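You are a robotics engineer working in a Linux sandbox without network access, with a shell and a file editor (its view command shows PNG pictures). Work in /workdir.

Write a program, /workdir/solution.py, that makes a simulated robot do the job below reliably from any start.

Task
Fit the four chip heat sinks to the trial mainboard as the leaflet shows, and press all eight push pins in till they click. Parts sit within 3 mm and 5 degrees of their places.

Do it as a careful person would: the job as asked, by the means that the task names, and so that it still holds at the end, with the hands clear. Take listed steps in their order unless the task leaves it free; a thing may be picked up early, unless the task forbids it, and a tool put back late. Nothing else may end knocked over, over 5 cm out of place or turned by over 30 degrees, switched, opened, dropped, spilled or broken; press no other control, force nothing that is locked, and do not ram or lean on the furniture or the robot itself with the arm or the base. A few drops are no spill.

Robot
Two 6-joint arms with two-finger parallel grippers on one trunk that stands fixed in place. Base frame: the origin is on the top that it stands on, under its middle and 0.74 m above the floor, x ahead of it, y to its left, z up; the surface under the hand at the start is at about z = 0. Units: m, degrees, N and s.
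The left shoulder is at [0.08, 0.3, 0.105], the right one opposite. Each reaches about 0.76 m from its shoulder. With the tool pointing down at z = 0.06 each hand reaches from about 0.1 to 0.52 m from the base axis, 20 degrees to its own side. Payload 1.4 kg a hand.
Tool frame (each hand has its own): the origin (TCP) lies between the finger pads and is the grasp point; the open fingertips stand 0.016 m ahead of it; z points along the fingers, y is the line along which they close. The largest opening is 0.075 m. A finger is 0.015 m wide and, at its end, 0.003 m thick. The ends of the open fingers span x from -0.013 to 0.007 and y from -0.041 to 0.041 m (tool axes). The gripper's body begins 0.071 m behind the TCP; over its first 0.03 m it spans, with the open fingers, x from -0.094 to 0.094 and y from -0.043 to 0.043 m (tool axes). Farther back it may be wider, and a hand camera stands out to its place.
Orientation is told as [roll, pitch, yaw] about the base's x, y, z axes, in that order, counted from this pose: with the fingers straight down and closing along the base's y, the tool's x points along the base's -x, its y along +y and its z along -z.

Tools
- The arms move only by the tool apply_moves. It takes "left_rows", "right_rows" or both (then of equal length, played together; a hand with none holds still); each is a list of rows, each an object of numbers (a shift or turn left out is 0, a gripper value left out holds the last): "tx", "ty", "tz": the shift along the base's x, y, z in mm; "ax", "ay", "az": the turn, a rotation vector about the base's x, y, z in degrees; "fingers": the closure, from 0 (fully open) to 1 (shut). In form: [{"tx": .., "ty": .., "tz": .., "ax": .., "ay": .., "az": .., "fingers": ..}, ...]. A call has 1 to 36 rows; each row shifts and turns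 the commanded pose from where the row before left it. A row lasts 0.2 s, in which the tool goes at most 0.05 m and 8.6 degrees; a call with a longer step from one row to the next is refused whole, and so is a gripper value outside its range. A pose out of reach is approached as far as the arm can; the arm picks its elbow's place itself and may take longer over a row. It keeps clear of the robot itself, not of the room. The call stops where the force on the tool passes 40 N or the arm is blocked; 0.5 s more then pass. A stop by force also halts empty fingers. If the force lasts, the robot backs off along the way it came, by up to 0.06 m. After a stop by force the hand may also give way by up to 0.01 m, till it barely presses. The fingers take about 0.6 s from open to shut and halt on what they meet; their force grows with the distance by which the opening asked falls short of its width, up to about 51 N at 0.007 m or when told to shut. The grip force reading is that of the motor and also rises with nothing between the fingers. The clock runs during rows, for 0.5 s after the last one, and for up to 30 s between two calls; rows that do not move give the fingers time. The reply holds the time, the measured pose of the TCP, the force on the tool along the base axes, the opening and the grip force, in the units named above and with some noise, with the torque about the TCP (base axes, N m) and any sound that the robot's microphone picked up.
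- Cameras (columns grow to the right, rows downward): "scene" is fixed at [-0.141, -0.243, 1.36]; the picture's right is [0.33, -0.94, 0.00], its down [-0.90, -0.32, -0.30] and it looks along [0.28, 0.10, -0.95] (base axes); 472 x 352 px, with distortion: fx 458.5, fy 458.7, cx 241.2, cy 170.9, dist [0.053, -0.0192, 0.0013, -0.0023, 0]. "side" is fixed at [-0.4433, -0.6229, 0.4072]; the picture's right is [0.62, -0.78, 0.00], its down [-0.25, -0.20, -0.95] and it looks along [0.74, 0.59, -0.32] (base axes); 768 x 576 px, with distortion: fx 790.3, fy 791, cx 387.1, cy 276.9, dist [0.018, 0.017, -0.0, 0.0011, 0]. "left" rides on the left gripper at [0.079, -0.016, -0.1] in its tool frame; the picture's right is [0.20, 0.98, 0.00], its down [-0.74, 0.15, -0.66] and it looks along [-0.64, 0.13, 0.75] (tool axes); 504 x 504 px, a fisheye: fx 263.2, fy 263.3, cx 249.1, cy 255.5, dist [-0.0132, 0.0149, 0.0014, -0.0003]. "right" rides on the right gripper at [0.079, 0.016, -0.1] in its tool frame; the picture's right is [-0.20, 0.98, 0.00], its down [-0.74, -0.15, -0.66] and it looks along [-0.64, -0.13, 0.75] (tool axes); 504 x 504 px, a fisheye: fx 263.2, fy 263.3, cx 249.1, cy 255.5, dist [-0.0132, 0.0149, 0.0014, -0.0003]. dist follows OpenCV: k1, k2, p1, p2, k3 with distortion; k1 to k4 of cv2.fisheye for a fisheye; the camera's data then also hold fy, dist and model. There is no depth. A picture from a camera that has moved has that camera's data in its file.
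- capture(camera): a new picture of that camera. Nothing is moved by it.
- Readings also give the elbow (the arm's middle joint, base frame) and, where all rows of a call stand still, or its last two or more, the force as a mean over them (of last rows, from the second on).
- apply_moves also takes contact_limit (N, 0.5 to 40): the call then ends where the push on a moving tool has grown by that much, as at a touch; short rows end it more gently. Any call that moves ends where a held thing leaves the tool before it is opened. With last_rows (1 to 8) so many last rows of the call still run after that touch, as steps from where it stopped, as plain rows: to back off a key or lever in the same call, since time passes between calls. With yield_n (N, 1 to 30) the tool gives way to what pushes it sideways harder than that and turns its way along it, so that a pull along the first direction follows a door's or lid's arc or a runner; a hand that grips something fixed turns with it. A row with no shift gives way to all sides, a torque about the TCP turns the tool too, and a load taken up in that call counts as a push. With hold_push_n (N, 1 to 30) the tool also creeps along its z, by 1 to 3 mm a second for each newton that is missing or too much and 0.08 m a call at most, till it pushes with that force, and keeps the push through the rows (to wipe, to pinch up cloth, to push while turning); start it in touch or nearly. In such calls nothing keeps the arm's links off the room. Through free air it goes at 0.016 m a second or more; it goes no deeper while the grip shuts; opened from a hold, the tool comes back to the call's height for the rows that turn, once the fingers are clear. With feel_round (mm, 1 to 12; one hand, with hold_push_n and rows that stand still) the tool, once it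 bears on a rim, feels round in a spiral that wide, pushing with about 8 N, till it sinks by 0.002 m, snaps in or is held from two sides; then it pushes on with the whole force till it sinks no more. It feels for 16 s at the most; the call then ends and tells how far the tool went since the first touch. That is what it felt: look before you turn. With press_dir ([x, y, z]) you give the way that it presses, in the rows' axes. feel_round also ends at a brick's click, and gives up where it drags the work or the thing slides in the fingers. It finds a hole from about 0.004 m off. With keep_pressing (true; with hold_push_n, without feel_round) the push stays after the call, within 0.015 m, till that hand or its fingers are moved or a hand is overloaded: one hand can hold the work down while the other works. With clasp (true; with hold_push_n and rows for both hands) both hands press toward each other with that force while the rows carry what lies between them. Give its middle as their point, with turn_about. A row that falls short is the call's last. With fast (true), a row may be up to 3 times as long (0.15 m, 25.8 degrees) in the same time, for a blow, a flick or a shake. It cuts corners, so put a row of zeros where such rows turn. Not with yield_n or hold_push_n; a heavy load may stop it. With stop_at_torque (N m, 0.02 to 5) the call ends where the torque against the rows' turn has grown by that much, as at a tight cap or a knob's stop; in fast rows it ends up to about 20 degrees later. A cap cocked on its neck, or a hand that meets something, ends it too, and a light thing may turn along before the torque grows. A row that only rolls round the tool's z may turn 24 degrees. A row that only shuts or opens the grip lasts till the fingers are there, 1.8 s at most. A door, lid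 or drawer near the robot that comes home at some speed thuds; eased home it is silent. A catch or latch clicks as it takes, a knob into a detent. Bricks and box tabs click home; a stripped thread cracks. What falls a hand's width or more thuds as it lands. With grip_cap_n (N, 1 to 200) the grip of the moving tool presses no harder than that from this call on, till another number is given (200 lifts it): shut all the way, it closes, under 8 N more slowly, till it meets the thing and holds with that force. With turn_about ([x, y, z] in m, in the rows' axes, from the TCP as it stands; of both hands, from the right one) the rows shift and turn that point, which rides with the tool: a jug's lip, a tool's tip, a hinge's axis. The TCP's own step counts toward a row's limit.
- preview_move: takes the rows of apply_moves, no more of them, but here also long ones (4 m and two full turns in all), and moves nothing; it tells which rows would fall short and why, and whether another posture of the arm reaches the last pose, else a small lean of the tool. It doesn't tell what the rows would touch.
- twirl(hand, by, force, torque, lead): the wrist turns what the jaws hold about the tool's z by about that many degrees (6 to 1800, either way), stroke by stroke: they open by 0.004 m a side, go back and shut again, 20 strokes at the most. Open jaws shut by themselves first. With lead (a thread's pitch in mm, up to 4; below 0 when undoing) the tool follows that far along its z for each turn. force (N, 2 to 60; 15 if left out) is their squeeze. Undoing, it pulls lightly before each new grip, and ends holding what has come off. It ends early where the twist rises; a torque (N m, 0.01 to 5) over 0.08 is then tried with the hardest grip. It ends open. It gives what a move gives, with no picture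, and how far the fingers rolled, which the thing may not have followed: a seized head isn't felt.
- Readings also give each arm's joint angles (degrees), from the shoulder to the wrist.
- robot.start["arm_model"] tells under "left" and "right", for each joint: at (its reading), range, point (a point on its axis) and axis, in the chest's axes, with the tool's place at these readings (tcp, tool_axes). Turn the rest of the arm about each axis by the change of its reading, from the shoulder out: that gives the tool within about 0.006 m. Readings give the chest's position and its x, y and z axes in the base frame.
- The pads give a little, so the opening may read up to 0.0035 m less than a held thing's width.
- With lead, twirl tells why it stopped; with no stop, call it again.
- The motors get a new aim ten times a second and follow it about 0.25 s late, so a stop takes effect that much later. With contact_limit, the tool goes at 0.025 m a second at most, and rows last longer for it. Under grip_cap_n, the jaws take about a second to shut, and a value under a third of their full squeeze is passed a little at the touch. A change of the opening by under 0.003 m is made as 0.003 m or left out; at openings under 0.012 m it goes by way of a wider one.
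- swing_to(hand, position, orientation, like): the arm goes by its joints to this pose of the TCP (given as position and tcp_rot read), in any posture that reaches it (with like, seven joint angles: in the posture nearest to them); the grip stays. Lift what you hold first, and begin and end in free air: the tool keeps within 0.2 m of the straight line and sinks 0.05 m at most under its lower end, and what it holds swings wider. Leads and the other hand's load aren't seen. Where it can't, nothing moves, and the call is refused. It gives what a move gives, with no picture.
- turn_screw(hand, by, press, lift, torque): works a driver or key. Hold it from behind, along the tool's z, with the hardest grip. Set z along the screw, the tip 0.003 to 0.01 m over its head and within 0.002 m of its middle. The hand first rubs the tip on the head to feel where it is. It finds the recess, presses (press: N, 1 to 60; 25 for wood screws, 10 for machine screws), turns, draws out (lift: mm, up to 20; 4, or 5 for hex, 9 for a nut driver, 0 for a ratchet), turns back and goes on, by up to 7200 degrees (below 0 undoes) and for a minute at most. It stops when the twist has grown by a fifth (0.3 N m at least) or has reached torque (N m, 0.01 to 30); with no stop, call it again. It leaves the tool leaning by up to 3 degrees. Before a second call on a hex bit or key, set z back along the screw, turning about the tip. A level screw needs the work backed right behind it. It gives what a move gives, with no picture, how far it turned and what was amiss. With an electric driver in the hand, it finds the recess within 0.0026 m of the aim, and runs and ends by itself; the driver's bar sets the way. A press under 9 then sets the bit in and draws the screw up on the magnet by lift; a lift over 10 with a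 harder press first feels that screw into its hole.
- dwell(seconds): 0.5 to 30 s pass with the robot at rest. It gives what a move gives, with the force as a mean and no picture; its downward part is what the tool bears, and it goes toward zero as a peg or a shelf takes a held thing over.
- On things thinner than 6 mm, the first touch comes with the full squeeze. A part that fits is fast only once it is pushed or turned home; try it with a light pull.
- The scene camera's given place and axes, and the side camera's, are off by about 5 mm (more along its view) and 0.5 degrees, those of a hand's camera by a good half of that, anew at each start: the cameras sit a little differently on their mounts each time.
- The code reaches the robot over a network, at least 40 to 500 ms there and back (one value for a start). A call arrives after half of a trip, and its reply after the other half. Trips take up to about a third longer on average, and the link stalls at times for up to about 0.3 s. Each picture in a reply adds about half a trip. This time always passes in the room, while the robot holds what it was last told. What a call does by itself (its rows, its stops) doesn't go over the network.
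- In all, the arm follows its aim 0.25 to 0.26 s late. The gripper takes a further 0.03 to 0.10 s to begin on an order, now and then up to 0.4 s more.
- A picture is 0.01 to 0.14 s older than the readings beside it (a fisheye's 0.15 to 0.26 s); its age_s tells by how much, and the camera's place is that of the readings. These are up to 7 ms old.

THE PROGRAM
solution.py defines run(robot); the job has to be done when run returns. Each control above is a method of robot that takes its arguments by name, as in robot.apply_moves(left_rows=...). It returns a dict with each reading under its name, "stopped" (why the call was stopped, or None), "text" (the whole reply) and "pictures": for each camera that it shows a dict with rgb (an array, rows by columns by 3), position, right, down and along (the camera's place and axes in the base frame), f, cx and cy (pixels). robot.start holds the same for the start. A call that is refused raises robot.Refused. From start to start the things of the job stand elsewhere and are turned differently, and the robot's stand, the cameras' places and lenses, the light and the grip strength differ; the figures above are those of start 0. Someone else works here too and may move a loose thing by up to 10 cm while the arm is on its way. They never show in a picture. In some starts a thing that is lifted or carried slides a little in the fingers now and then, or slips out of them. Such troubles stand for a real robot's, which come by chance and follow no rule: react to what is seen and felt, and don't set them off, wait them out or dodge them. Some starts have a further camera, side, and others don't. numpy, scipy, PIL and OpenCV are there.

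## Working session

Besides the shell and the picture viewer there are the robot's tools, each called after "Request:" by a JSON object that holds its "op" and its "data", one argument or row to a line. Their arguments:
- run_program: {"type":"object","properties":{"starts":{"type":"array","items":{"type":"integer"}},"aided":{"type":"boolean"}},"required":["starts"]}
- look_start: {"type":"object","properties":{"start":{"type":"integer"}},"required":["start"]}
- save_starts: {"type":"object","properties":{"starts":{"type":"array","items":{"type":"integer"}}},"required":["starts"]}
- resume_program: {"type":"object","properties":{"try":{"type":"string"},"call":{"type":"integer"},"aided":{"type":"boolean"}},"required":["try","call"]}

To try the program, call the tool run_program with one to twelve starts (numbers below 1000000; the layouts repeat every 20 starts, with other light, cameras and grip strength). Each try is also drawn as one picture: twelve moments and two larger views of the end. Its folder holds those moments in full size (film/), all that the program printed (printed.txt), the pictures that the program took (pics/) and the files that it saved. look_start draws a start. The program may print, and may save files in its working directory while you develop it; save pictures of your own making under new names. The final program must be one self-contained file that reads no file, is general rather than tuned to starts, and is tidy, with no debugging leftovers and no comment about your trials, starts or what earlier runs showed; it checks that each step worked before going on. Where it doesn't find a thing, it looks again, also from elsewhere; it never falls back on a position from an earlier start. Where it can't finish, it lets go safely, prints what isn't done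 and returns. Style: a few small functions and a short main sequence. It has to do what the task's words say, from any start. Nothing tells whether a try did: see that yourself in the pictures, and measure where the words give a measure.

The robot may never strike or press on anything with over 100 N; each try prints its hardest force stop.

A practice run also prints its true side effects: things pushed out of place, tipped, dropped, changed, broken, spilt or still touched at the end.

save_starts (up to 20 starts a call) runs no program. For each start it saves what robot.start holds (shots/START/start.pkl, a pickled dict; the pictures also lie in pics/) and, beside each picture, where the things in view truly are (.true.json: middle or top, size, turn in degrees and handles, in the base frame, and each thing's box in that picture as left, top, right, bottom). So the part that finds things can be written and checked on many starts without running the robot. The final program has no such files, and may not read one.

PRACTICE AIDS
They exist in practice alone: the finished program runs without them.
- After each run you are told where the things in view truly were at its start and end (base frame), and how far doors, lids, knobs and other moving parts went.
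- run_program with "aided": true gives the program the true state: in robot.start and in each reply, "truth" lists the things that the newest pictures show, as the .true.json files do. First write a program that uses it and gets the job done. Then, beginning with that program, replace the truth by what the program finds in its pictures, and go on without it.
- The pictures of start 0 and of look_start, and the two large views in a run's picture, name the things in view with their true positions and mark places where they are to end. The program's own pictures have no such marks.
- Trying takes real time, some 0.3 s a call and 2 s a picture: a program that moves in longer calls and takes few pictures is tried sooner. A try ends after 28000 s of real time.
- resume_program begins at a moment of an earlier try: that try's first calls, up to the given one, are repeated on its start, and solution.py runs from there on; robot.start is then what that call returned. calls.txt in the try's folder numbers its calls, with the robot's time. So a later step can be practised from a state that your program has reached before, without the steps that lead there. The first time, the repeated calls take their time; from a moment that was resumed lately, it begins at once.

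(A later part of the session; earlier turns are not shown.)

```bash
cd /workdir && cat src/i_pins.py src/j_main.py src/g_find.py
```

```text
# ---------------------------------------------------------------- pins

STATION = np.radians([68, -16, 132, 20, 95, -93])  # where a hand shows its pin to the other one
BARB = 5 * MM  # how far above its place a pin stands until it clicks
DRIFT = np.array([-1.0, 0, -0.4]) * MM  # how far the head creeps in the fingers as the pin swings


def slant(pin):
    """The angle between the held pin and the fingers, toward the camera's side."""
    return np.arctan2(pin.held[0, 2], pin.held[2, 2])


def peg(arm, angle, back=0.0):
    """Where the corner of the other hand's finger stands across the pin's way, at that angle round the pin's head."""
    point = arm.load.held[:3, 3] + 0.02 * np.array([np.sin(angle), 0, np.cos(angle)]) + arm.side * (back - 7 * MM) * Y
    return arm.tool @ frame(point, [-X, -arm.side * Z, -arm.side * Y])


def swing_pin(bench, arm, goal):
    """Holds the pin lightly by its head while the other hand pushes it round; both hands give way as it does."""
    helper, pin = bench.other(arm), arm.load
    start, corner, yielded = slant(pin), shift([FINGER_FACE, arm.side * 0.03, TIP]), np.zeros(3)
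    pin.held = shift(pin.held[:3, 3] + DRIFT * (start - goal)) @ spin(goal * Y)
    carry_to(bench, arm, STATION)
    helper.grip(0.06)
    bench.travel(helper, helper.solve(peg(arm, start + 35 * DEG, 0.08) @ inv(corner)))
    helper.glide(peg(arm, start + 35 * DEG) @ inv(corner))
    arm.grip(0, 2)
    for angle in np.r_[np.linspace(start, goal, 6), [goal] * 4]:
        helper.follow([helper.solve(shift(yielded) @ peg(arm, angle) @ inv(corner), helper.q)], contact_limit=30)
        arm.read(helper.reply)
        if (inv(arm.tool @ pin.held) @ helper.tool @ corner)[0, 3] < 1.5 * MM:
            break
        yielded += 0.5 * (peg(arm, angle) - helper.tool @ corner)[:3, 3]
    LOG("  swing", start / DEG, yielded / MM)
    helper.glide(peg(arm, goal + 35 * DEG) @ inv(corner))
    arm.grip(0)
    helper.glide(peg(arm, goal + 35 * DEG, 0.08) @ inv(corner))
    bench.park(helper)


def over_bare_table(bench, arm):
    """Postures in which the camera sees the held part against the bare table, the best first."""
    q = bench.postures(arm)
    tools = arm.chain(q)[0]
    eyes = (tools @ arm.mount)[:, None, :3, 3]
    rays = carry(tools @ arm.load.held, all_over(arm.load.parts)) - eyes
    room = at(bench.free_room(), eyes - rays * eyes[..., 2:] / np.minimum(rays[..., 2:], -MM)).min(1)
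    return q[np.argsort(0.003 * norm(q - arm.q) - room.clip(0, 0.025))]


def measure_pin(bench, arm):
    pin = arm.load
    carry_to(bench, arm, over_bare_table(bench, arm)[0])
    guesses = shift(pin.held[:3, 3]) @ spin(np.outer(np.radians([-15, 0, 10, 20, 28, 36, 44, 52, 65, 80]), Y))
    spread = np.r_[1.5 * MM, 0.2 * MM, 1.5 * MM, 0.5 * DEG, 15 * DEG, 0.5 * DEG]
    measure(arm, pin.held_edges, guesses, spread, (7, 5, 3, 2, 2), 0.02)
    LOG("  pin", 0, slant(pin) / DEG, pin.held[:3, 3] / MM)


def open_holes(bench):
    """The poses of the pins that are still to be fitted, those beside the tallest sinks first."""
    fitted = [thing for thing in bench.things if thing.fitted]
    sinks = sorted((thing for thing in fitted if thing.kind != "pin"), key=lambda sink: -sink.body[2])
    holes = [sink.place @ shift(hole + (EAR[2] + POINT - SUNK) * Z) @ DOWN for sink in sinks for hole in sink.holes]
    return [hole for hole in holes if all(norm((hole - thing.place)[:3, 3]) > 5 * MM for thing in fitted)]


def way_in(bench, arm, pin, hole):
    """The mark, the pin's pose and the posture above it, for the best heading of the hand at a hole."""
    places = hole @ spin(np.outer(np.arange(0, 360, 7.5) * DEG, Z))
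    above, marks = places_for(bench, arm, pin, places, 10.5 * MM)
    k = RANDOM.normal(marks + 0.1 * (np.roll(marks, 1) + np.roll(marks, -1)).clip(0), 0.04).argmax()
    return marks[k], places[k], above[k]


def ways_onward(bench, hole):
    """For each arm and grasp of a lying pin, a mark for swinging it and bringing it to the hole."""
    pin = Pin()
    pin.held, held = shift([-1.5 * MM, 0, 10 * MM]) @ spin(SLANT * Y), inv(pin.grasps()[0])
    slants = np.arctan2(held[:, 0, 2], held[:, 2, 2])
    swings = (np.abs(slants - 78 * DEG) < 25 * DEG) & (held[:, 2, 3] < 12 * MM) & (np.abs(held[:, 1, 2]) < 0.5)
    return {arm: np.where(swings, way_in(bench, arm, pin, hole)[0], NO) for arm in bench.arms}


def press_pin(arm, goal, point):
    """Feels for the hole, and presses the harder the deeper the pin is in; tells whether it found the hole."""
    clicks = arm.clicks
    ok = arm.settle(shift((SUNK + 2.5 * MM) * Z) @ goal, point)
    LOG("  lined", ok, arm.off(goal, point) / MM)
    arm.settle(shift((SUNK - 3 * MM) * Z) @ goal, point, tries=1)
    for force, highest in zip([2, 7, 11, 15, 19, 23], np.array([10, 7.5, 7, 7, 7, 7]) * MM):
        arm.press(shift(BARB * Z) @ goal, point, force)
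        off = arm.off(goal, point)
        LOG("  press", off / MM, arm.reply[arm.hand + "_force"], arm.clicks - clicks, between(goal, arm.tool)[3:] / DEG)
        if arm.clicks > clicks or norm(off[:2]) > (4 + 0.2 * force) * MM:
            break
        if off[2] > highest:
            return False
    return True


def insert_pin(bench, arm, holes):
    """Presses the held pin into the first of the holes that the hand has room for; tells whether it clicked."""
    pin = arm.load
    mark, place, above = max((way_in(bench, arm, pin, hole) for hole in holes), key=lambda way: min(way[0], 1.4))
    LOG("insert", mark, (inv(bench.board) @ place)[:2, 3] / MM, above / DEG)
    if mark < -0.5:
        raise Trouble("the hand has no room at a hole with the pin held like this")
    carry_to(bench, arm, above)
    point, clicks = carry(pin.held, [POINT * Z])[0], arm.clicks
    goal = aim_at(bench, arm, place, SUNK + 5 * MM)
    for nudge in NUDGES:
        found = press_pin(arm, shift(place[:3, :3] @ nudge) @ goal, point)
        if arm.clicks > clicks:
            let_go(bench, arm, above, 4.5 * MM)
            pin.place, pin.fitted = place, True
            return True
        arm.rise(goal[2, 3] + SUNK + 3 * MM)
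        check_hold(arm)
        if found:
            break
    go_up(arm, above)
    return False


def fit_pin(bench):
    """Takes a lying pin, turns it along the fingers and presses it into a hole."""
    holes = open_holes(bench)
    arm = fetch(bench, "pin", ways_onward(bench, holes[0]))
    for less in np.radians([-3, 4, 8, 12]):
        if slant(arm.load) > SLANT + 12 * DEG:
            swing_pin(bench, arm, SLANT - less)
        measure_pin(bench, arm)
        if slant(arm.load) < SLANT + 12 * DEG and insert_pin(bench, arm, holes):
            return
    raise Trouble("the pin does not go in")


# ---------------------------------------------------------------- the job

def clear_board(bench):
    """Lays the pins that lie or stand on the board or its carrier onto the table."""
    while any(map(bench.loose, SINKS)):
        pins = [pin for pin in bench.loose("pin") if on_board(bench, pin)]
        way = best_of(bench, [way for pin in pins for way in Planner(bench, pin).ways()])
        if way.mark < POOR:
            return
        pick(bench, way)
        set_down(bench, way.arm, ways_onward(bench, bench.board @ shift(0.04 * Z) @ DOWN))
        if way.thing.held[2, 2] > 0.8:  # held along the fingers, it topples when it is let go
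            find_laid(bench)


def do_job(bench):
    """Does whatever of the job is still open."""
    if bench.things:
        find_again(bench)
    else:
        look_round(bench)
        find_again(bench)
    clear_board(bench)
    for kind in SINKS:
        fit_sink(bench, kind)
    while open_holes(bench):
        fit_pin(bench)


def stand_back(bench):
    """Lifts the hands, lays down what they hold and parks them."""
    for arm in bench.arms:
        if arm.load:
            bench.last_place = arm.tool[:3, 3]
        arm.rise(0.085)
    for arm in sorted(bench.arms, key=Arm.holds):
        if arm.holds():
            arm.grip(0)
            set_down(bench, arm)
            bench.last_place = bench.things.pop().place[:3, 3]
        arm.load = None
        bench.park(arm)


def let_down(bench):
    """Lowers what the hands hold straight down till it touches, lets go and stands back."""
    for arm in filter(Arm.holds, bench.arms):
        arm.glide(shift(-carry(arm.tool, arm.laden())[:, 2].min() * Z) @ arm.tool, contact_limit=20)
        arm.grip(arm.gap + RELEASE)
    stand_back(bench)


def attempt(step, bench):
    """Tells whether the step went through."""
    try:
        step(bench)
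        return True
    except (Trouble, bench.robot.Refused, ValueError, IndexError, cv2.error) as trouble:
        print("Trouble:", trouble)
        LOG("TROUBLE", trouble)
        return False


def still_to_fit(bench):
    fitted = [thing.kind for thing in bench.things if thing.fitted]
    left = [f"the {kind} sink" for kind in SINKS if kind not in fitted]
    return ", ".join(left + [f"{8 - fitted.count('pin')} of the pins"] * (fitted.count("pin") < 8))


def run(robot):
    bench, states = Bench(robot), []
    while still_to_fit(bench) and states.count(still_to_fit(bench)) < 8:
        attempt(do_job, bench)
        states.append(still_to_fit(bench))
        if not any(attempt(step, bench) for step in (stand_back, stand_back, stand_back, let_down)):
            break
    left = still_to_fit(bench)
    print(f"Not fitted: {left}" if left else "All four sinks are seated and all eight pins have clicked.")
# ---------------------------------------------------------------- finding the parts

def likeness(kind, rgb, shown):
    """How much each cell looks like the middle of a sink of that kind, or like a pin's head."""
    r, g, b = np.moveaxis(rgb, -1, 0)
    if kind == "pin":
        white = np.log(np.minimum(r, b) + 20)
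        return (blurred(white, 1.25) - blurred(white, 3.5)) * (depth_in(shown) > 4 * CELL)
    light = np.median(b[shown])
    mask = shown & {"black": np.maximum(r, b) < 0.4 * light, "gold": r > 1.6 * b, "blue": b > 1.65 * g,
                    "silver": (np.ptp([r, g, b], axis=0) < 0.2 * b) & (b > 0.3 * light)}[kind]
    return blurred(mask, 6) - blurred(mask, 18)


def spots(bench, views, kinds):
    """For each kind, the places on the table or board that are worth a closer look, the best first."""
    floor = blurred(paint(carry(bench.board, board_parts()[:2])) + bench.rack, 3)
    sums, weights, half = dict.fromkeys(kinds, 0), 1e-9, np.s_[::2, ::2]
    for view in views:
        rgb, distance = (chart[half] for chart in from_above(view, floor + 6 * MM))
        weight = np.maximum(0, 0.42 - distance) ** 3
        sums = {kind: sums[kind] + weight * likeness(kind, rgb, distance < 1) for kind in kinds}
        weights = weights + weight
    ground, free, found = GROUND[half] + floor[half][..., None] * Z, depth_in(bench.relief > TALL)[half] < 0.02, {}
    for kind in kinds:
        chart = (sums[kind] / weights * free).astype(np.float32)
        peaks = (chart > 0.06) & (chart == cv2.dilate(chart, np.ones((7, 7))))
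        found[kind] = ground[peaks][np.argsort(-chart[peaks])]
    return found


def nearest(views, point, count=4):
    views = [view for view in views if view.shows(view.project(point + grid(*[[-0.012, 0.012]] * 2, [0]))).all()]
    return sorted(views, key=lambda view: norm(view.place[:3, 3] - point))[:count]


def contrast(thing, views, places):
    """How well the part's marks stand out in the views, for each of the places."""
    scores = []
    for group in thing.marks():
        steps = []
        for view in views:
            on, off = (view.project(carry(places, points)) for points in group)
            a, b = view.sample(on), view.sample(off)
            step = np.tanh(3 * (a - b) @ TINTS[thing.kind] / ((a + b).mean(-1) / 2 + 20))
            steps.append(step * (view.shows(on) & view.shows(off)))
        scores.append(np.maximum(np.mean(steps, (0, 2)), 0))
    return np.sqrt(scores[0] * scores[1])


def refine(thing, views, spread, reaches=(4, 3, 2, 2)):
    """Fits the part to the views, starting from its place; gives the share of its edges that were found."""
    start = thing.place
    x, share, _ = fit(views, thing.edges, lambda x: nudged(start, x), spread, reaches)
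    thing.place = nudged(start, x)
    return share


def search(thing, views, places, play):
    """Puts the part at the best of the places, after trying more of them round the better ones."""
    for size in (0.5, 0.2):
        best = places[np.argsort(-contrast(thing, views, places))[:20]]
        places = np.vstack([best, nudged(best.repeat(30, 0), RANDOM.normal(0, size * play, (30 * len(best), 6)))])
    scores = contrast(thing, views, places)
    thing.place = places[scores.argmax()]
    return scores.max()


def examine(kind, views, spot, fallen=False):
    """The best fit of a part of that kind near the spot; its merit tells how sure that is."""
    thing, views = Pin() if kind == "pin" else (FallenSink if fallen else Sink)(kind), nearest(views, spot)
    thing.merit = 0
    if views and search(thing, views, thing.guesses(spot), thing.play) > 0.6 * thing.sure:
        refine(thing, views, thing.play)
        place, merits = thing.place, []
        for view in views[:3]:
            merits.append(refine(thing, [view], thing.play / 4, (3, 2)) * contrast(thing, [view], thing.place[None])[0])
            thing.place = place
        thing.merit = np.mean(sorted(merits)[-2:])
    return thing


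def on_board(bench, thing):
    return (np.abs(carry(inv(bench.board) @ thing.place, all_over(thing.parts))[:, :2]) < CARRIER_SIZE / 2).all(1).any()


def find_rack(bench, views):
    """Pins may lie close against their rack, so its walls have to be known exactly."""
    for place in oblongs(opened(np.isclose(bench.relief, LOW), 0.016), [0.07, 0.148]):
        rack, near = Rack(place), nearest(views, place[:3, 3], 6)
        spread = np.r_[8 * MM, 8 * MM, 0.3 * MM, 0.1 * DEG, 0.1 * DEG, 5 * DEG]
        share = len(near) and refine(rack, near, spread, (14, 9, 5, 3, 2))
        LOG("rack", share, rack.place[:2, 3] / MM)
        if share > 0.35:
            bench.rack = paint(carry(rack.rest(rack.place), rack.parts))
            bench.draw_relief()


def support(bench, thing):
    """The greatest height at which the part can lie where it is."""
    ground = at(bench.relief, carry(thing.place, all_over(thing.parts))).max()
    return ground + thing.lies + max(1.5 * MM, thing.play[2] / 2)


def is_new(thing, known):
    return all(norm((thing.place - other.place)[:2, 3]) > 7 * MM for other in known)


def credit(bench, thing):
    """How sure it is that the part is there and is none of those that are known: 1 and more is sure."""
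    if not thing.merit or not is_new(thing, bench.things):
        return 0
    hover = max(0, thing.place[2, 3] - support(bench, thing) - 1.5 * MM)
    return (thing.merit - hover / 0.03) / thing.sure - 0.15 * on_board(bench, thing)


def look_closer(bench, point, count):
    return [hide_fingers(view) for view in close_views(bench, bench.arms[int(point[1] < 0)], point[None], count)]


def whiteness(views, point):
    """The share of the views that show something as white and as tall as a pin's head at the point."""
    head = point + np.outer([-3 * MM, 0, 3 * MM], Z)
    colours = [view.sample(view.project(head[None])) for view in nearest(views, point, 12)]
    return np.mean([(np.ptp(rgb, axis=-1) < 0.25 * rgb.max(-1)).all() and rgb.min() > 60 for rgb in colours] or [0])


def find_standing(bench, views):
    """Adds the pins that stand in holes where a sink has yet to go."""
    fitted = [thing.kind for thing in bench.things if thing.fitted]
    for sink in (Sink(kind) for kind in SINKS if kind not in fitted):
        for hole in sink.holes:
            pin = Pin(bench.board @ sink.seat @ shift(hole + (POINT - SUNK) * Z) @ DOWN)
            head, pin.merit = pin.place[:3, 3], whiteness(views, pin.place[:3, 3])
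            likely = "pin" in bench.missing() and pin.merit > 0.7 and is_new(pin, bench.things)
            if likely and whiteness(look_closer(bench, head, 5), head) == 1:
                LOG("found standing", pin.merit, head / MM)
                bench.things.append(pin)


def find_things(bench, views):
    """Adds what the views show of the parts that are still missing; what is in doubt is looked at from near by."""
    for kind, places in spots(bench, views, bench.missing()).items():
        found = [examine(kind, [view for view in views if not bench.hidden(spot, view.place)], spot)
                 for spot in places[:200 if kind == "pin" else 35]]
        doubted = []
        for thing in sorted(found, key=lambda thing: -credit(bench, thing)):
            if kind not in bench.missing() or len(doubted) > 5:
                break
            if credit(bench, thing) < 0.5 or not is_new(thing, doubted):
                continue
            if credit(bench, thing) < 1:
                doubted.append(thing)
                spot = thing.place[:3, 3] - thing.lies * Z
                thing = examine(kind, look_closer(bench, spot, 3), spot, on_board(bench, thing))
                LOG("closer", kind, doubted[-1].merit, thing.merit, doubted[-1].place[:3, 3] / MM)
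            if credit(bench, thing) > 0.75:
                LOG("found", kind, thing.merit, thing.place[:3, 3] / MM, thing.place[:3, 2])
                thing.place[2, 3] = min(thing.place[2, 3], support(bench, thing))
                bench.things.append(thing)
    bench.draw_relief()


def look_for_parts(bench, near=None, views=()):
    """Searches the whole table, or the ground near a point, for the parts that are missing."""
    walls = (bench.rack > 0.01) | (bench.relief > TALL)
    along_walls = GROUND[grown(walls, 5 * MM) & ~grown(walls, 4 * MM)][::13]
    ground = np.vstack([GROUND[::30, ::30][~walls[::30, ::30]], along_walls])
    ground = ground[(np.abs(ground - 0.32 * X) < [0.28, 0.67, 1]).all(1)]
    if near is not None:
        ground = ground[norm((ground - near)[:, :2]) < 0.14]
    views = list(views)
    for arm in bench.arms:
        wanted = ground[(ground[:, 1] * arm.side > -0.02) & (norm((ground - arm.pivots[0])[:, :2]) > 0.09)]
        views += survey(bench, arm, wanted) if len(wanted) else []
    for view in views:
        bench.note_ground(view)
    bench.draw_relief()
    if not bench.rack.any():
        find_rack(bench, views)
    if views:
        find_standing(bench, views)
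        find_things(bench, views)


def look_round(bench):
    """Finds the board, learns the arms' errors from it, and finds the parts."""
    bench.board = bench.rough_board = find_board(far_views(bench))
    bench.draw_relief()
    views = calibrate(bench)
    for view in views:
        bench.note_ground(view)
    bench.draw_relief()
    look_for_parts(bench, None, views)


def find_again(bench):
    """Looks for what has been moved or dropped: first where it was last known, then everywhere."""
    for near in ([] if bench.last_place is None else [bench.last_place]) + [None]:
        if bench.missing():
            LOG("search", bench.missing(), near)
            look_for_parts(bench, near)
```

Request:
{"op": "run_program", "data": {
  "starts": [130,131,132,133,134,135]
}}

```text
start 130: the program ran to its end; ended at 1942 s after 1060 calls; force stops 0; side effects: none; picture: runs/095_start130/film.png
truly, at the start (base frame, m): chip heat sink middle [0.529, 0.284, 0.013], turned 57.0 degrees; chip heat sink middle [0.346, 0.247, 0.009], turned -36.0 degrees; chip heat sink middle [0.167, 0.146, 0.012], turned -145.0 degrees; chip heat sink middle [0.19, 0.039, 0.008], turned -50.0 degrees; push pin middle [0.33, -0.383, 0.004], turned -61.0 degrees; push pin middle [0.255, -0.182, 0.004], turned 89.0 degrees; push pin middle [0.467, 0.011, 0.008], turned -13.0 degrees; push pin middle [0.469, -0.344, 0.004], turned -26.0 degrees; push pin middle [0.242, -0.308, 0.004], turned -104.0 degrees; push pin middle [0.283, -0.023, 0.015], turned -180.0 degrees; push pin middle [0.442, -0.219, 0.004], turned 28.0 degrees; push pin middle [0.386, -0.203, 0.004], turned 64.0 degrees; carton middle [0.48, -0.505, 0.045], turned 0.0 degrees; carton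 middle [0.48, 0.525, 0.045], turned 0.0 degrees; trial mainboard leaflet middle [0.615, 0.003, 0.133], turned -93.0 degrees
truly, at the end (base frame, m): chip heat sink middle [0.4, 0.058, 0.026], turned -90.0 degrees; chip heat sink middle [0.402, -0.06, 0.022], turned -90.0 degrees; chip heat sink middle [0.318, 0.064, 0.025], turned 90.0 degrees; chip heat sink middle [0.32, -0.054, 0.021], turned -90.0 degrees; push pin middle [0.32, -0.096, 0.021], turned 149.0 degrees; push pin middle [0.32, 0.033, 0.021], turned -150.0 degrees; push pin middle [0.409, 0.02, 0.021], turned -150.0 degrees; push pin middle [0.316, 0.095, 0.021], turned -173.0 degrees; push pin middle [0.398, -0.093, 0.021], turned -82.0 degrees; push pin middle [0.391, 0.096, 0.021], turned 165.0 degrees; push pin middle [0.32, -0.012, 0.021], turned 15.0 degrees; carton middle [0.48, 0.525, 0.045], turned 0.0 degrees; carton middle [0.48, -0.505, 0.045], turned 0.0 degrees; carton middle [0.48, 0.755, 0.045], turned 0.0 degrees
Trouble: the black part is no longer where it was
All four sinks are seated and all eight pins have clicked.

start 131: the program ran to its end; ended at 1485 s after 754 calls; force stops 0; side effects: none; picture: runs/095_start131/film.png
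truly, at the start (base frame, m): chip heat sink middle [0.439, 0.273, 0.013], turned 158.0 degrees; chip heat sink middle [0.101, 0.129, 0.009], turned -74.0 degrees; chip heat sink middle [0.396, 0.391, 0.012], turned 131.0 degrees; chip heat sink middle [0.336, 0.256, 0.008], turned -86.0 degrees; push pin middle [0.175, -0.207, 0.004], turned -10.0 degrees; push pin middle [0.261, -0.275, 0.004], turned 80.0 degrees; push pin middle [0.269, -0.143, 0.004], turned -122.0 degrees; push pin middle [0.432, -0.327, 0.004], turned -126.0 degrees; push pin middle [0.172, -0.148, 0.004], turned 125.0 degrees; push pin middle [0.172, -0.071, 0.004], turned -63.0 degrees; push pin middle [0.482, -0.034, 0.004], turned -153.0 degrees; push pin middle [0.216, -0.308, 0.004], turned -102.0 degrees; carton middle [0.48, -0.455, 0.045], turned 0.0 degrees; carton middle [0.48, 0.575, 0.045], turned 0.0 degrees; trial mainboard leaflet middle [0.628, 0.06, 0.133], turned -89.0 degrees
truly, at the end (base frame, m): chip heat sink middle [0.4, 0.108, 0.026], turned 90.0 degrees; chip heat sink middle [0.402, -0.01, 0.022], turned -90.0 degrees; chip heat sink middle [0.318, 0.114, 0.025], turned 90.0 degrees; chip heat sink middle [0.32, -0.004, 0.021], turned 90.0 degrees; push pin middle [0.32, 0.083, 0.021], turned -75.0 degrees; push pin middle [0.406, 0.023, 0.021], turned -45.0 degrees; push pin middle [0.316, 0.145, 0.021], turned 164.0 degrees; push pin middle [0.32, 0.038, 0.021], turned 60.0 degrees; push pin middle [0.409, 0.07, 0.021], turned -150.0 degrees; push pin middle [0.391, 0.146, 0.021], turned 66.0 degrees; push pin middle [0.398, -0.043, 0.021], turned -127.0 degrees; carton middle [0.48, 0.575, 0.045], turned 0.0 degrees; carton middle [0.48, -0.455, 0.045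], turned 0.0 degrees; carton middle [0.48, 0.805, 0.045], turned 0.0 degrees
All four sinks are seated and all eight pins have clicked.

start 132: the program ran to its end; ended at 1486 s after 740 calls; force stops 0; side effects: none; picture: runs/095_start132/film.png
truly, at the start (base frame, m): chip heat sink middle [0.369, -0.029, 0.013], turned -32.0 degrees; chip heat sink middle [0.498, 0.097, 0.009], turned -177.0 degrees; chip heat sink middle [0.171, -0.182, 0.012], turned 166.0 degrees; chip heat sink middle [0.176, -0.041, 0.008], turned 152.0 degrees; push pin middle [0.251, -0.421, 0.004], turned -74.0 degrees; push pin middle [0.216, -0.373, 0.004], turned 137.0 degrees; push pin middle [0.419, -0.392, 0.007], turned -119.0 degrees; push pin middle [0.494, -0.383, 0.004], turned -58.0 degrees; push pin middle [0.264, -0.477, 0.004], turned 27.0 degrees; push pin middle [0.291, -0.625, 0.004], turned 92.0 degrees; push pin middle [0.503, -0.236, 0.004], turned -5.0 degrees; push pin middle [0.31, -0.418, 0.004], turned 10.0 degrees; carton middle [0.48, 0.275, 0.045], turned 0.0 degrees; trial mainboard leaflet middle [0.624, -0.24, 0.133], turned -90.0 degrees; carton middle [0.48, 0.505, 0.045], turned 0.0 degrees; slide-on fan middle [0.468, 0.72, 0.042], turned -90.0 degrees
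truly, at the end (base frame, m): chip heat sink middle [0.4, -0.192, 0.026], turned 90.0 degrees; chip heat sink middle [0.402, -0.31, 0.022], turned 90.0 degrees; chip heat sink middle [0.318, -0.186, 0.025], turned -90.0 degrees; chip heat sink middle [0.32, -0.304, 0.021], turned 90.0 degrees; push pin middle [0.316, -0.155, 0.021], turned 135.0 degrees; push pin middle [0.32, -0.217, 0.021], turned -104.0 degrees; push pin middle [0.409, -0.23, 0.021], turned -112.0 degrees; push pin middle [0.32, -0.346, 0.021], turned -82.0 degrees; push pin middle [0.406, -0.277, 0.021], turned 104.0 degrees; push pin middle [0.391, -0.154, 0.021], turned -173.0 degrees; push pin middle [0.398, -0.343, 0.021], turned -45.0 degrees; push pin middle [0.32, -0.262, 0.021], turned 90.0 degrees; fin pack middle [0.285, 0.725, 0.01], turned -90.0 degrees; fin pack middle [0.285, 0.845, 0.01], turned -90.0 degrees; carton middle [0.48, 0.505, 0.045], turned 0.0 degrees; fin pack middle [0.373, 0.845, 0.01], turned -90.0 degrees
All four sinks are seated and all eight pins have clicked.

start 133: the program ran to its end; ended at 1939 s after 888 calls; force stops 0; side effects: none; picture: runs/095_start133/film.png
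truly, at the start (base frame, m): chip heat sink middle [0.417, 0.309, 0.013], turned 179.0 degrees; chip heat sink middle [0.45, 0.132, 0.009], turned -140.0 degrees; chip heat sink middle [0.206, 0.178, 0.012], turned -155.0 degrees; chip heat sink middle [0.326, 0.128, 0.008], turned -135.0 degrees; push pin middle [0.119, -0.132, 0.004], turned 17.0 degrees; push pin middle [0.467, -0.402, 0.004], turned 94.0 degrees; push pin middle [0.227, -0.263, 0.004], turned -107.0 degrees; push pin middle [0.247, -0.207, 0.004], turned -75.0 degrees; push pin middle [0.139, -0.052, 0.004], turned -86.0 degrees; push pin middle [0.406, -0.257, 0.004], turned 159.0 degrees; push pin middle [0.257, -0.122, 0.01], turned -125.0 degrees; push pin middle [0.39, -0.182, 0.011], turned -20.0 degrees; carton middle [0.48, 0.475, 0.045], turned 0.0 degrees; carton middle [0.48, -0.555, 0.045], turned 0.0 degrees; trial mainboard leaflet middle [0.611, -0.042, 0.133], turned -90.0 degrees; carton middle [0.48, 0.705, 0.045], turned 0.0 degrees
truly, at the end (base frame, m): chip heat sink middle [0.4, 0.008, 0.026], turned 90.0 degrees; chip heat sink middle [0.402, -0.11, 0.022], turned -90.0 degrees; chip heat sink middle [0.318, 0.014, 0.025], turned 90.0 degrees; chip heat sink middle [0.32, -0.104, 0.021], turned 90.0 degrees; push pin middle [0.32, -0.062, 0.021], turned 82.0 degrees; push pin middle [0.32, -0.146, 0.021], turned -67.0 degrees; push pin middle [0.406, -0.077, 0.021], turned 103.0 degrees; push pin middle [0.32, -0.017, 0.021], turned -74.0 degrees; push pin middle [0.398, -0.143, 0.021], turned -106.0 degrees; push pin middle [0.409, -0.03, 0.021], turned -105.0 degrees; push pin middle [0.316, 0.045, 0.021], turned -173.0 degrees; push pin middle [0.391, 0.046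, 0.021], turned 105.0 degrees; carton middle [0.48, -0.555, 0.045], turned 0.0 degrees; carton middle [0.48, 0.475, 0.045], turned 0.0 degrees
Trouble: the fingers do not get down round the pin part
All four sinks are seated and all eight pins have clicked.

start 134: the program ran to its end; ended at 1521 s after 847 calls; force stops 0; side effects: none; picture: runs/095_start134/film.png
truly, at the start (base frame, m): chip heat sink middle [0.384, 0.174, 0.013], turned 74.0 degrees; chip heat sink middle [0.17, 0.077, 0.009], turned -55.0 degrees; chip heat sink middle [0.402, 0.301, 0.012], turned -137.0 degrees; chip heat sink middle [0.23, 0.262, 0.008], turned 12.0 degrees; push pin middle [0.49, -0.299, 0.004], turned -69.0 degrees; push pin middle [0.226, -0.152, 0.004], turned 48.0 degrees; push pin middle [0.388, -0.192, 0.008], turned -78.0 degrees; push pin middle [0.41, -0.25, 0.004], turned 171.0 degrees; push pin middle [0.275, -0.318, 0.004], turned -109.0 degrees; push pin middle [0.428, -0.353, 0.004], turned -19.0 degrees; push pin middle [0.265, -0.224, 0.004], turned 50.0 degrees; push pin middle [0.257, -0.087, 0.01], turned 173.0 degrees; carton middle [0.48, 0.475, 0.045], turned 0.0 degrees; carton middle [0.48, -0.555, 0.045], turned 0.0 degrees; trial mainboard leaflet middle [0.599, -0.039, 0.133], turned -94.0 degrees; carton middle [0.48, 0.705, 0.045], turned 0.0 degrees
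truly, at the end (base frame, m): chip heat sink middle [0.4, 0.008, 0.026], turned 90.0 degrees; chip heat sink middle [0.402, -0.11, 0.022], turned -90.0 degrees; chip heat sink middle [0.318, 0.014, 0.025], turned -90.0 degrees; chip heat sink middle [0.32, -0.104, 0.021], turned -90.0 degrees; push pin middle [0.32, -0.146, 0.021], turned 56.0 degrees; push pin middle [0.316, 0.045, 0.021], turned 74.0 degrees; push pin middle [0.391, 0.046, 0.021], turned 75.0 degrees; push pin middle [0.406, -0.077, 0.021], turned 120.0 degrees; push pin middle [0.398, -0.143, 0.021], turned -65.0 degrees; push pin middle [0.409, -0.03, 0.021], turned -75.0 degrees; push pin middle [0.32, -0.062, 0.021], turned 104.0 degrees; push pin middle [0.32, -0.017, 0.021], turned -113.0 degrees; carton middle [0.48, -0.555, 0.045], turned 0.0 degrees; carton middle [0.48, 0.475, 0.045], turned 0.0 degrees; carton middle [0.48, 0.705, 0.045], turned 0.0 degrees
All four sinks are seated and all eight pins have clicked.

start 135: the program ran to its end; ended at 2239 s after 1068 calls; force stops 0; side effects: none; picture: runs/095_start135/film.png
truly, at the start (base frame, m): chip heat sink middle [0.495, 0.302, 0.013], turned -29.0 degrees; chip heat sink middle [0.185, 0.324, 0.009], turned 25.0 degrees; chip heat sink middle [0.207, 0.188, 0.012], turned -8.0 degrees; chip heat sink middle [0.343, 0.145, 0.008], turned -78.0 degrees; push pin middle [0.27, 0.041, 0.012], turned 106.0 degrees; push pin middle [0.421, -0.352, 0.004], turned -109.0 degrees; push pin middle [0.458, -0.248, 0.004], turned -46.0 degrees; push pin middle [0.331, -0.459, 0.004], turned 84.0 degrees; push pin middle [0.495, 0.028, 0.004], turned 39.0 degrees; push pin middle [0.474, -0.078,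 0.004], turned 11.0 degrees; push pin middle [0.171, -0.167, 0.004], turned -114.0 degrees; push pin middle [0.266, -0.323, 0.004], turned -104.0 degrees; carton middle [0.48, 0.475, 0.045], turned 0.0 degrees; carton middle [0.48, -0.555, 0.045], turned 0.0 degrees; trial mainboard leaflet middle [0.624, -0.04, 0.133], turned -90.0 degrees; carton middle [0.48, 0.705, 0.045], turned 0.0 degrees
truly, at the end (base frame, m): chip heat sink middle [0.4, 0.008, 0.026], turned -90.0 degrees; chip heat sink middle [0.402, -0.11, 0.022], turned 90.0 degrees; chip heat sink middle [0.318, 0.014, 0.025], turned -90.0 degrees; chip heat sink middle [0.32, -0.104, 0.021], turned -90.0 degrees; push pin middle [0.409, -0.03, 0.021], turned -158.0 degrees; push pin middle [0.406, -0.077, 0.021], turned 67.0 degrees; push pin middle [0.32, -0.062, 0.021], turned 75.0 degrees; push pin middle [0.32, -0.146, 0.021], turned -45.0 degrees; push pin middle [0.32, -0.017, 0.021], turned 173.0 degrees; push pin middle [0.398, -0.143, 0.021], turned 113.0 degrees; push pin middle [0.316, 0.045, 0.021], turned 157.0 degrees; push pin middle [0.391, 0.046, 0.021], turned -172.0 degrees; carton middle [0.48, -0.555, 0.045], turned 0.0 degrees; carton middle [0.48, 0.475, 0.045], turned 0.0 degrees
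Trouble: the left arm was stopped on its way
All four sinks are seated and all eight pins have clicked.
```

```bash
cd /workdir && ls runs/095_start130 runs/095_start130/film && ls runs/095_start130/pics | tail -8 && ls runs/095_start131/pics | tail -5; cat runs/095_start135/printed.txt; grep -n -i -E "stop|block|short|reach" runs/095_start135/calls.txt | head -20
```

```text
runs/095_start130:
calls.txt
film
film.png
pics
printed.txt
solution.py

runs/095_start130/film:
00_0s.png
01_39s.png
02_94s.png
03_149s.png
04_269s.png
05_453s.png
06_636s.png
07_843s.png
08_1040s.png
09_1283s.png
10_1579s.png
11_1942s.png
949_right.json
949_right.png
953_right.json
953_right.png
973_right.json
973_right.png
995_left.json
995_left.png
768_left.png
796_left.json
796_left.png
800_left.json
800_left.png
Trouble: the left arm was stopped on its way
All four sinks are seated and all eight pins have clicked.
```

View /workdir/runs/095_start130/film.png

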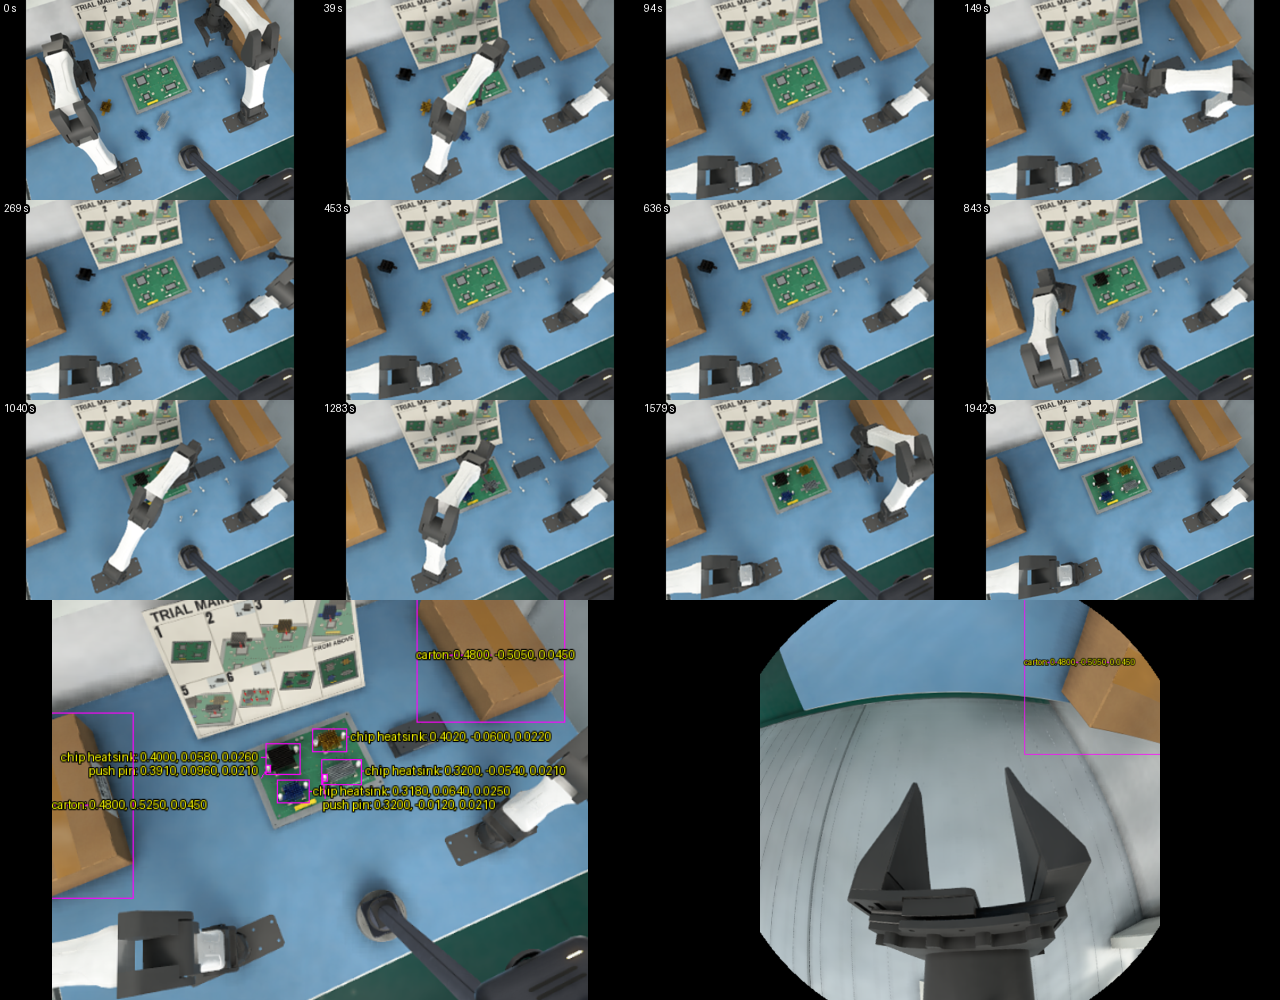

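```bash
cd /workdir && cat > dev/endzoom.py <<'E'
import sys,glob,cv2,numpy as np
out=[]
for r in sys.argv[1:]:
    im=cv2.imread(sorted(glob.glob(f'runs/{r}/film/11_*.png'))[0]); b,g,rr=[im[...,k].astype(float) for k in range(3)]
    m=((g>1.25*rr)&(g>1.12*b)&(g>60)).astype(np.uint8); m=cv2.morphologyEx(m,cv2.MORPH_CLOSE,np.ones((9,9)))
    n,l,s,c=cv2.connectedComponentsWithStats(m); ok=[k for k in range(1,n) if 1500<s[k,4]<9000]
    k=max(ok,key=lambda k:s[k,4]/(s[k,2]*s[k,3])); x,y=c[k].astype(int)
    crop=cv2.getRectSubPix(im,(130,110),(float(x),float(y))); out.append(cv2.resize(crop,None,fx=5,fy=5,interpolation=cv2.INTER_CUBIC))
cv2.imwrite('/tmp/end.png',np.hstack(out))
E
python dev/endzoom.py 095_start130 095_start131; head -5 runs/095_start135/calls.txt; wc -l runs/095_start135/calls.txt
```

```text
1 3.0 s apply_moves
2 4.0 s swing_to
3 7.2 s apply_moves
4 8.1 s swing_to
5 8.4 s capture
1067 runs/095_start135/calls.txt
```

View /tmp/end.png

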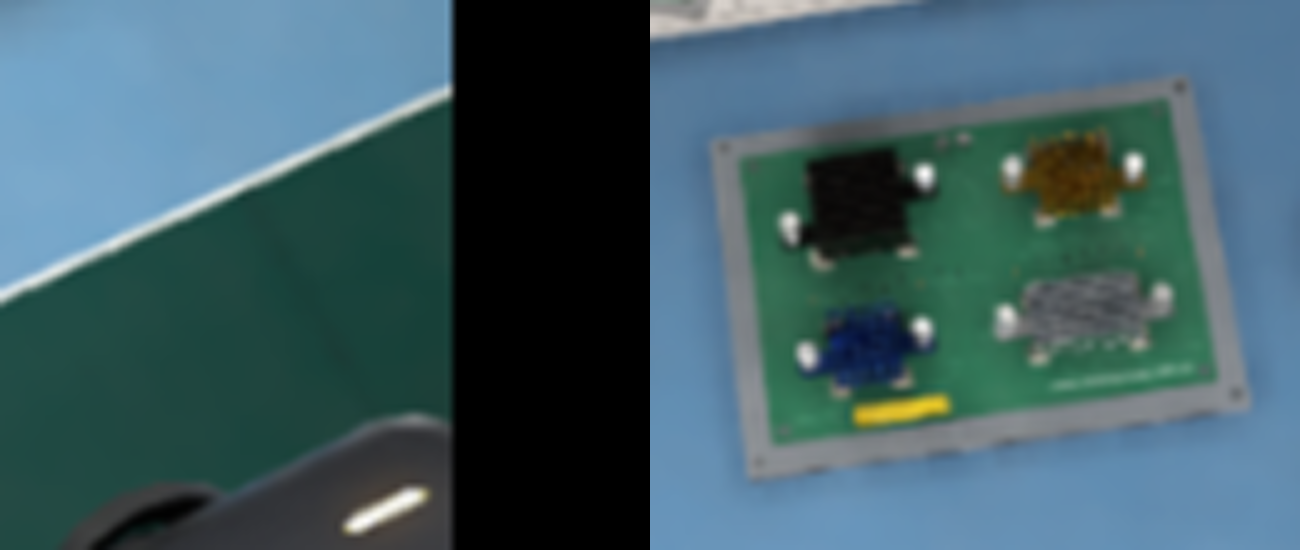

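```bash
cd /workdir && cat > dev/endzoom.py <<'E'
import sys,glob,cv2,numpy as np
out=[]
for r in sys.argv[1:]:
    im=cv2.imread(sorted(glob.glob(f'runs/{r}/film/11_*.png'))[0]); b,g,rr=[im[...,k].astype(float) for k in range(3)]
    m=((g>1.25*rr)&(g>1.12*b)&(g>60)).astype(np.uint8); m=cv2.morphologyEx(m,cv2.MORPH_CLOSE,np.ones((9,9)))
    n,l,s,c=cv2.connectedComponentsWithStats(m); ok=[k for k in range(1,n) if 1500<s[k,4]<9000]
    k=min(ok,key=lambda k:c[k,1]); x,y=c[k].astype(int)
    crop=cv2.getRectSubPix(im,(130,110),(float(x),float(y))); out.append(cv2.resize(crop,None,fx=5,fy=5,interpolation=cv2.INTER_CUBIC))
cv2.imwrite('/tmp/end.png',np.hstack(out))
E
python dev/endzoom.py 095_start130; awk '{print $4}' runs/095_start135/calls.txt | sort | uniq -c; grep -v -E "^[0-9]+ [0-9.]+ s [a-z_]+$" runs/095_start135/calls.txt | head
```

```text
    692 apply_moves
    154 capture
     18 preview_move
    203 swing_to
```

View /tmp/end.png

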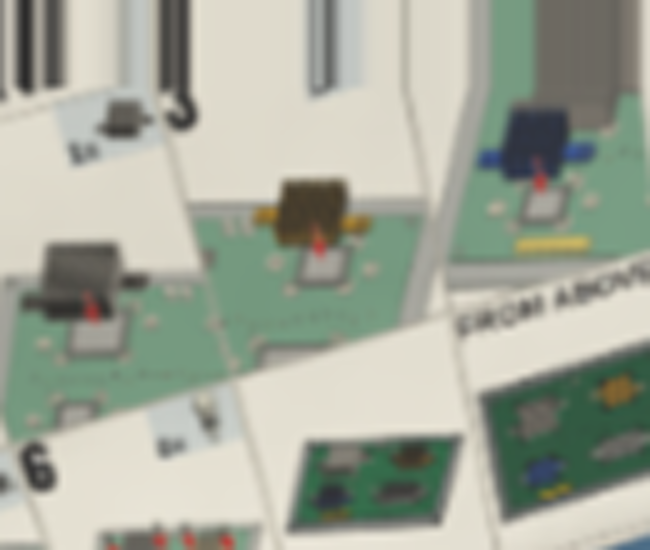

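View /workdir/runs/095_start135/film.png

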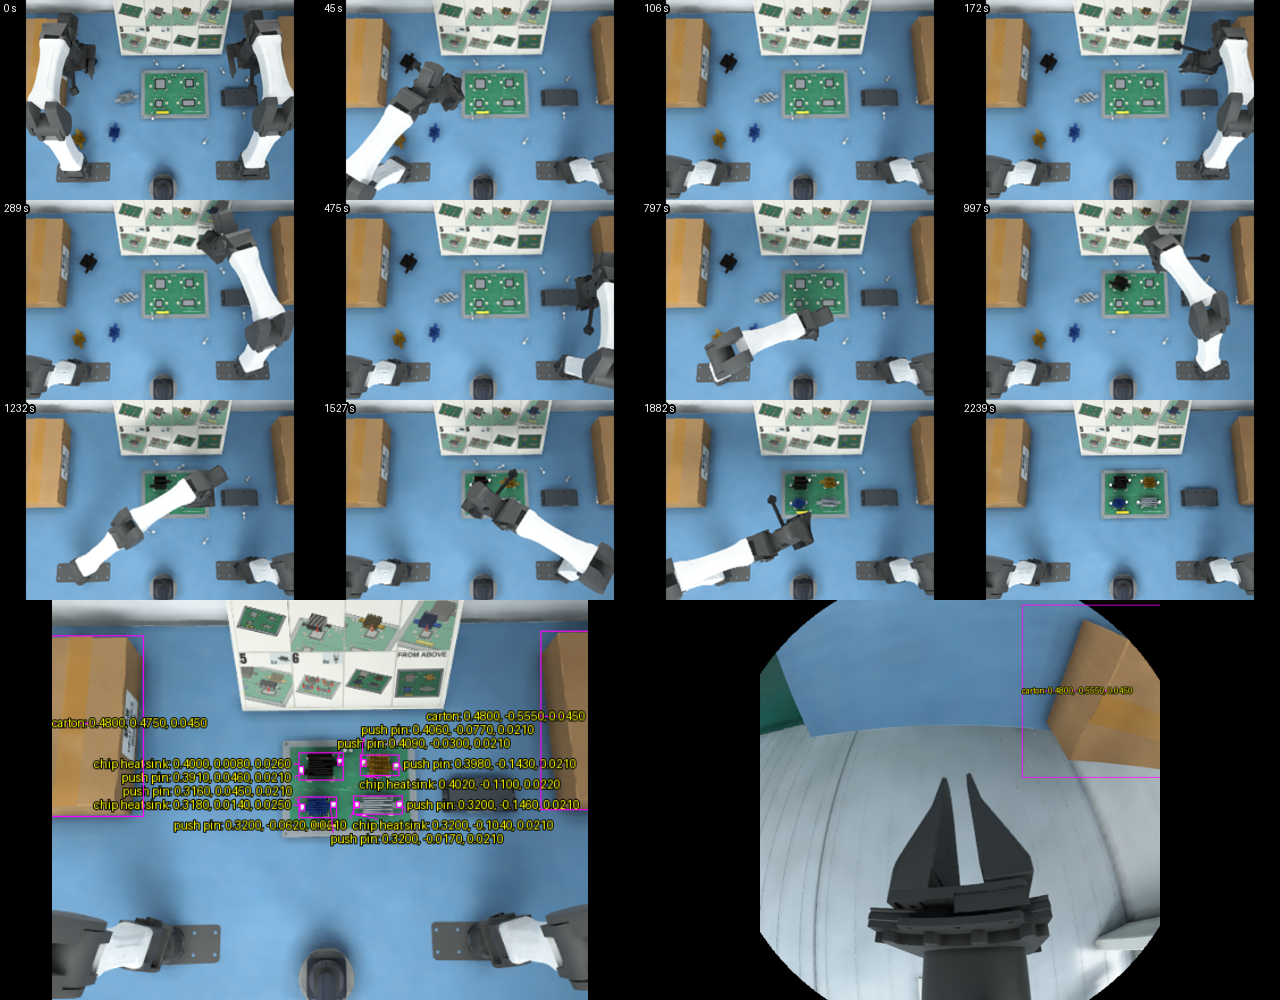

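```bash
cd /workdir && python - <<'E'
import cv2
im=cv2.imread('runs/095_start130/film/11_1942s.png'); print(im.shape)
s=im.shape[0]/400
cv2.imwrite('/tmp/end.png',cv2.resize(cv2.getRectSubPix(im,(150,130),(263*s,170*s)),None,fx=5,fy=5,interpolation=cv2.INTER_CUBIC))
E
python - <<'E'
L=[l.split() for l in open('/workdir/runs/095_start135/calls.txt')]
s='';t0=0
for n,t,_,k in L:
    c={'apply_moves':'m','capture':'C','preview_move':'P','swing_to':'s'}[k]
    if int(n)%80==1: s+=f'\n{n} {t}: '
    s+=c
print(s)
E
cat dev/sol_whole.py; cat dev/whole.py
```

```text
(400, 640, 3)

1 3.0: msmsCmsmsCmmsCmmsCmmsCmmsCmmsCmmsCmmsCmmsCmmsCmmsCmsmmsCmmsCmmsCmmsCmmsCmmsCmmsC
81 156.2: mmsCmmsCmmsCmsmsmmsCmsCmsCmsCmsCmsCmsCmsCmsmmsCmsCmsCmsCmsCmsCmsCmsCmsCmmsCmsmms
161 360.5: CmmsCmmsCmsmmsCmsCmsCmsCmsCmsCmsCmsCmsCmsCmsmmsCmsCmsCmmsCmsCmsCmsCmsCmsCmsCmsCm
241 523.4: msmmsCmmsCmmsCmsmmsCmmmsCmmsCmsmmsCmmsCmmsCmsmmsCmmsCmmsCmsmmsCmmsCmmmsCmsmmsCmm
321 739.8: sCmmsCmsmPmmmsCmmmmmmsmmmmmmmmmmmmPmmsCmmmmmmmsmmsCmmsmmsCmsCmmsmmsCmsCmsCmsCmsC
401 928.0: msCmsCmsCmsCmsCmsCmsmmsCmsCmsCmsCmsCmsCmsCmsCmsCmsCmsCmsmPPmmsCmmmmmmmsCmCmmmmmm
481 1092.3: mmmmCPmmCmmmmmmmsCmCmmmmmmmmmmmCmsmPmmsCmmmmmmmmmmsCmCmmmmmmCmsPmmsCmmmmmsCmCmmm
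561 1241.8: mmmmmmmmCmCmmmmmmmmmmCmPmmsCmmmmmmsmmsmmmmmmmmmmmmsmsCmsmCmmmmmmmmmmmmsmPmmsCmmm
641 1392.8: mmsmmsmmmmmmmmmmmmmsmsCmsmCmmmmmmmmmmPmmsCmmmmmmmsmmsmmmmmmmmmmmmsmsCmsmCmmmmmmm
721 1553.0: mmsmPmmmsCmmmmmmmmmmmmmsmmsmmmmmmmmmmmmsmsCmsmCmmmmmmmmmmmsmPmmsCmmmmmmmmmmsmmsm
801 1724.8: mmmmmmmmmmmmsmsCmsmCmmmmmmmmmmPmmsCmmmmmmmmsmmmmmmmmsmPmmsCmmmmmmmmsmmsmmmmmmmmm
881 1873.9: mmmsmsCmsmCmmmmmmmmmmmmmmmmmmmmmmmsmPmmsCmmmmmmsmmmmmmmmmmmsmPmmsCmmmmmmsmmsmmmm
961 2031.1: mmmmmmmmsmsCmsmCmmmmmmmmmsmPmmmsCmsmmmmmmmmmmsmmmmmmmmmmmmPmmsCmmmmmmmsmmsmmmmmm
1041 2189.1: mmmmmmsmsCmsmCmmmmmmmmmmmms
import sys; sys.path.insert(0,'/workdir/dev')
import whole
def run(robot): whole.go(robot)
import sys; sys.path+=['/workdir/dev','/workdir']
from exp import *
import gzip, copy, traceback
def save(b,n):
    c=copy.copy(b); c.robot=None; c.sightings=[]; c.arms=[copy.copy(a) for a in b.arms]
    for a in c.arms: a.robot=None
    pickle.dump(c,gzip.open(f'ck_{n}.gz','wb',1))
def restore(f):
    b=pickle.load(gzip.open(f,'rb')); b.__dict__.setdefault('failed',[]); b.__dict__.setdefault('rack',[]); b.rack=b.rack if np.shape(b.rack)==CELLS else paint(b.rack); b.__dict__.setdefault('brown',np.zeros(CELLS,int))
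    for a in b.arms: a.__dict__.setdefault('casts',[])
    return b
def go(robot,run=None,call=0):
    robot=Tap(robot); robot.n=call
    b=restore(f'/workdir/runs/{run}/ck_{call}.gz') if run else Bench(robot)
    b.robot=robot
    for a in b.arms: a.robot=robot; a.__dict__.setdefault('aim_known',True)
    record(b,robot)
    def once(r): lib.Bench=Bench; return b
    lib.Bench=once
    for name in ('clear_board','fit_sink','fit_pin','stand_back'):
        def wrap(f=getattr(lib,name),name=name):
            def g(*a):
                save(b,robot.n); LOG('==',name,*a[1:],'call',robot.n,'cpu',round(time.process_time())); return f(*a)
            return g
        setattr(lib,name,wrap())
    lib.print=lambda *a,**k: print(*a,**k) if 'file' in k else out.append(' '.join(map(str,a)))
    out=[]
    try: lib.run(robot)
    except Exception: LOG(traceback.format_exc()); out.append(traceback.format_exc()[-150:])
    print(len(out)-1,'troubles;',out[-1])
def cks(r): return sorted(glob.glob(f'/workdir/runs/{r}/ck_*.gz'),key=lambda s:int(s.split('_')[-1][:-3]))
def first_views(r):
    """The bench after the first look round, its overviews, and its hand views (calibration + first survey)."""
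    from t1 import pic
    b=restore(cks(r)[0]); vs=[]; arms={a.hand:a for a in b.arms}
    for v in views_of('/workdir/runs/'+r):
        by=v.r['by']; a=arms[v.r['hand']]
        if 'board_views' in by or 'calibrate' in by:
            e=a.errors; a.errors=0*e; q=v.r['q']-a.bend(v.r['q']); a.errors=e
            v.place=a.chain(q+a.bend(q))[0]@a.mount
        elif by[0]!='survey' or v.r['things']: break
        v.arm.mount=a.mount; vs.append(hide_fingers(v))
    return b,[View(pic(f),[]) for f in sorted(glob.glob(f'/workdir/runs/{r}/pics/*_scene.png'))[1:3]],vs
```

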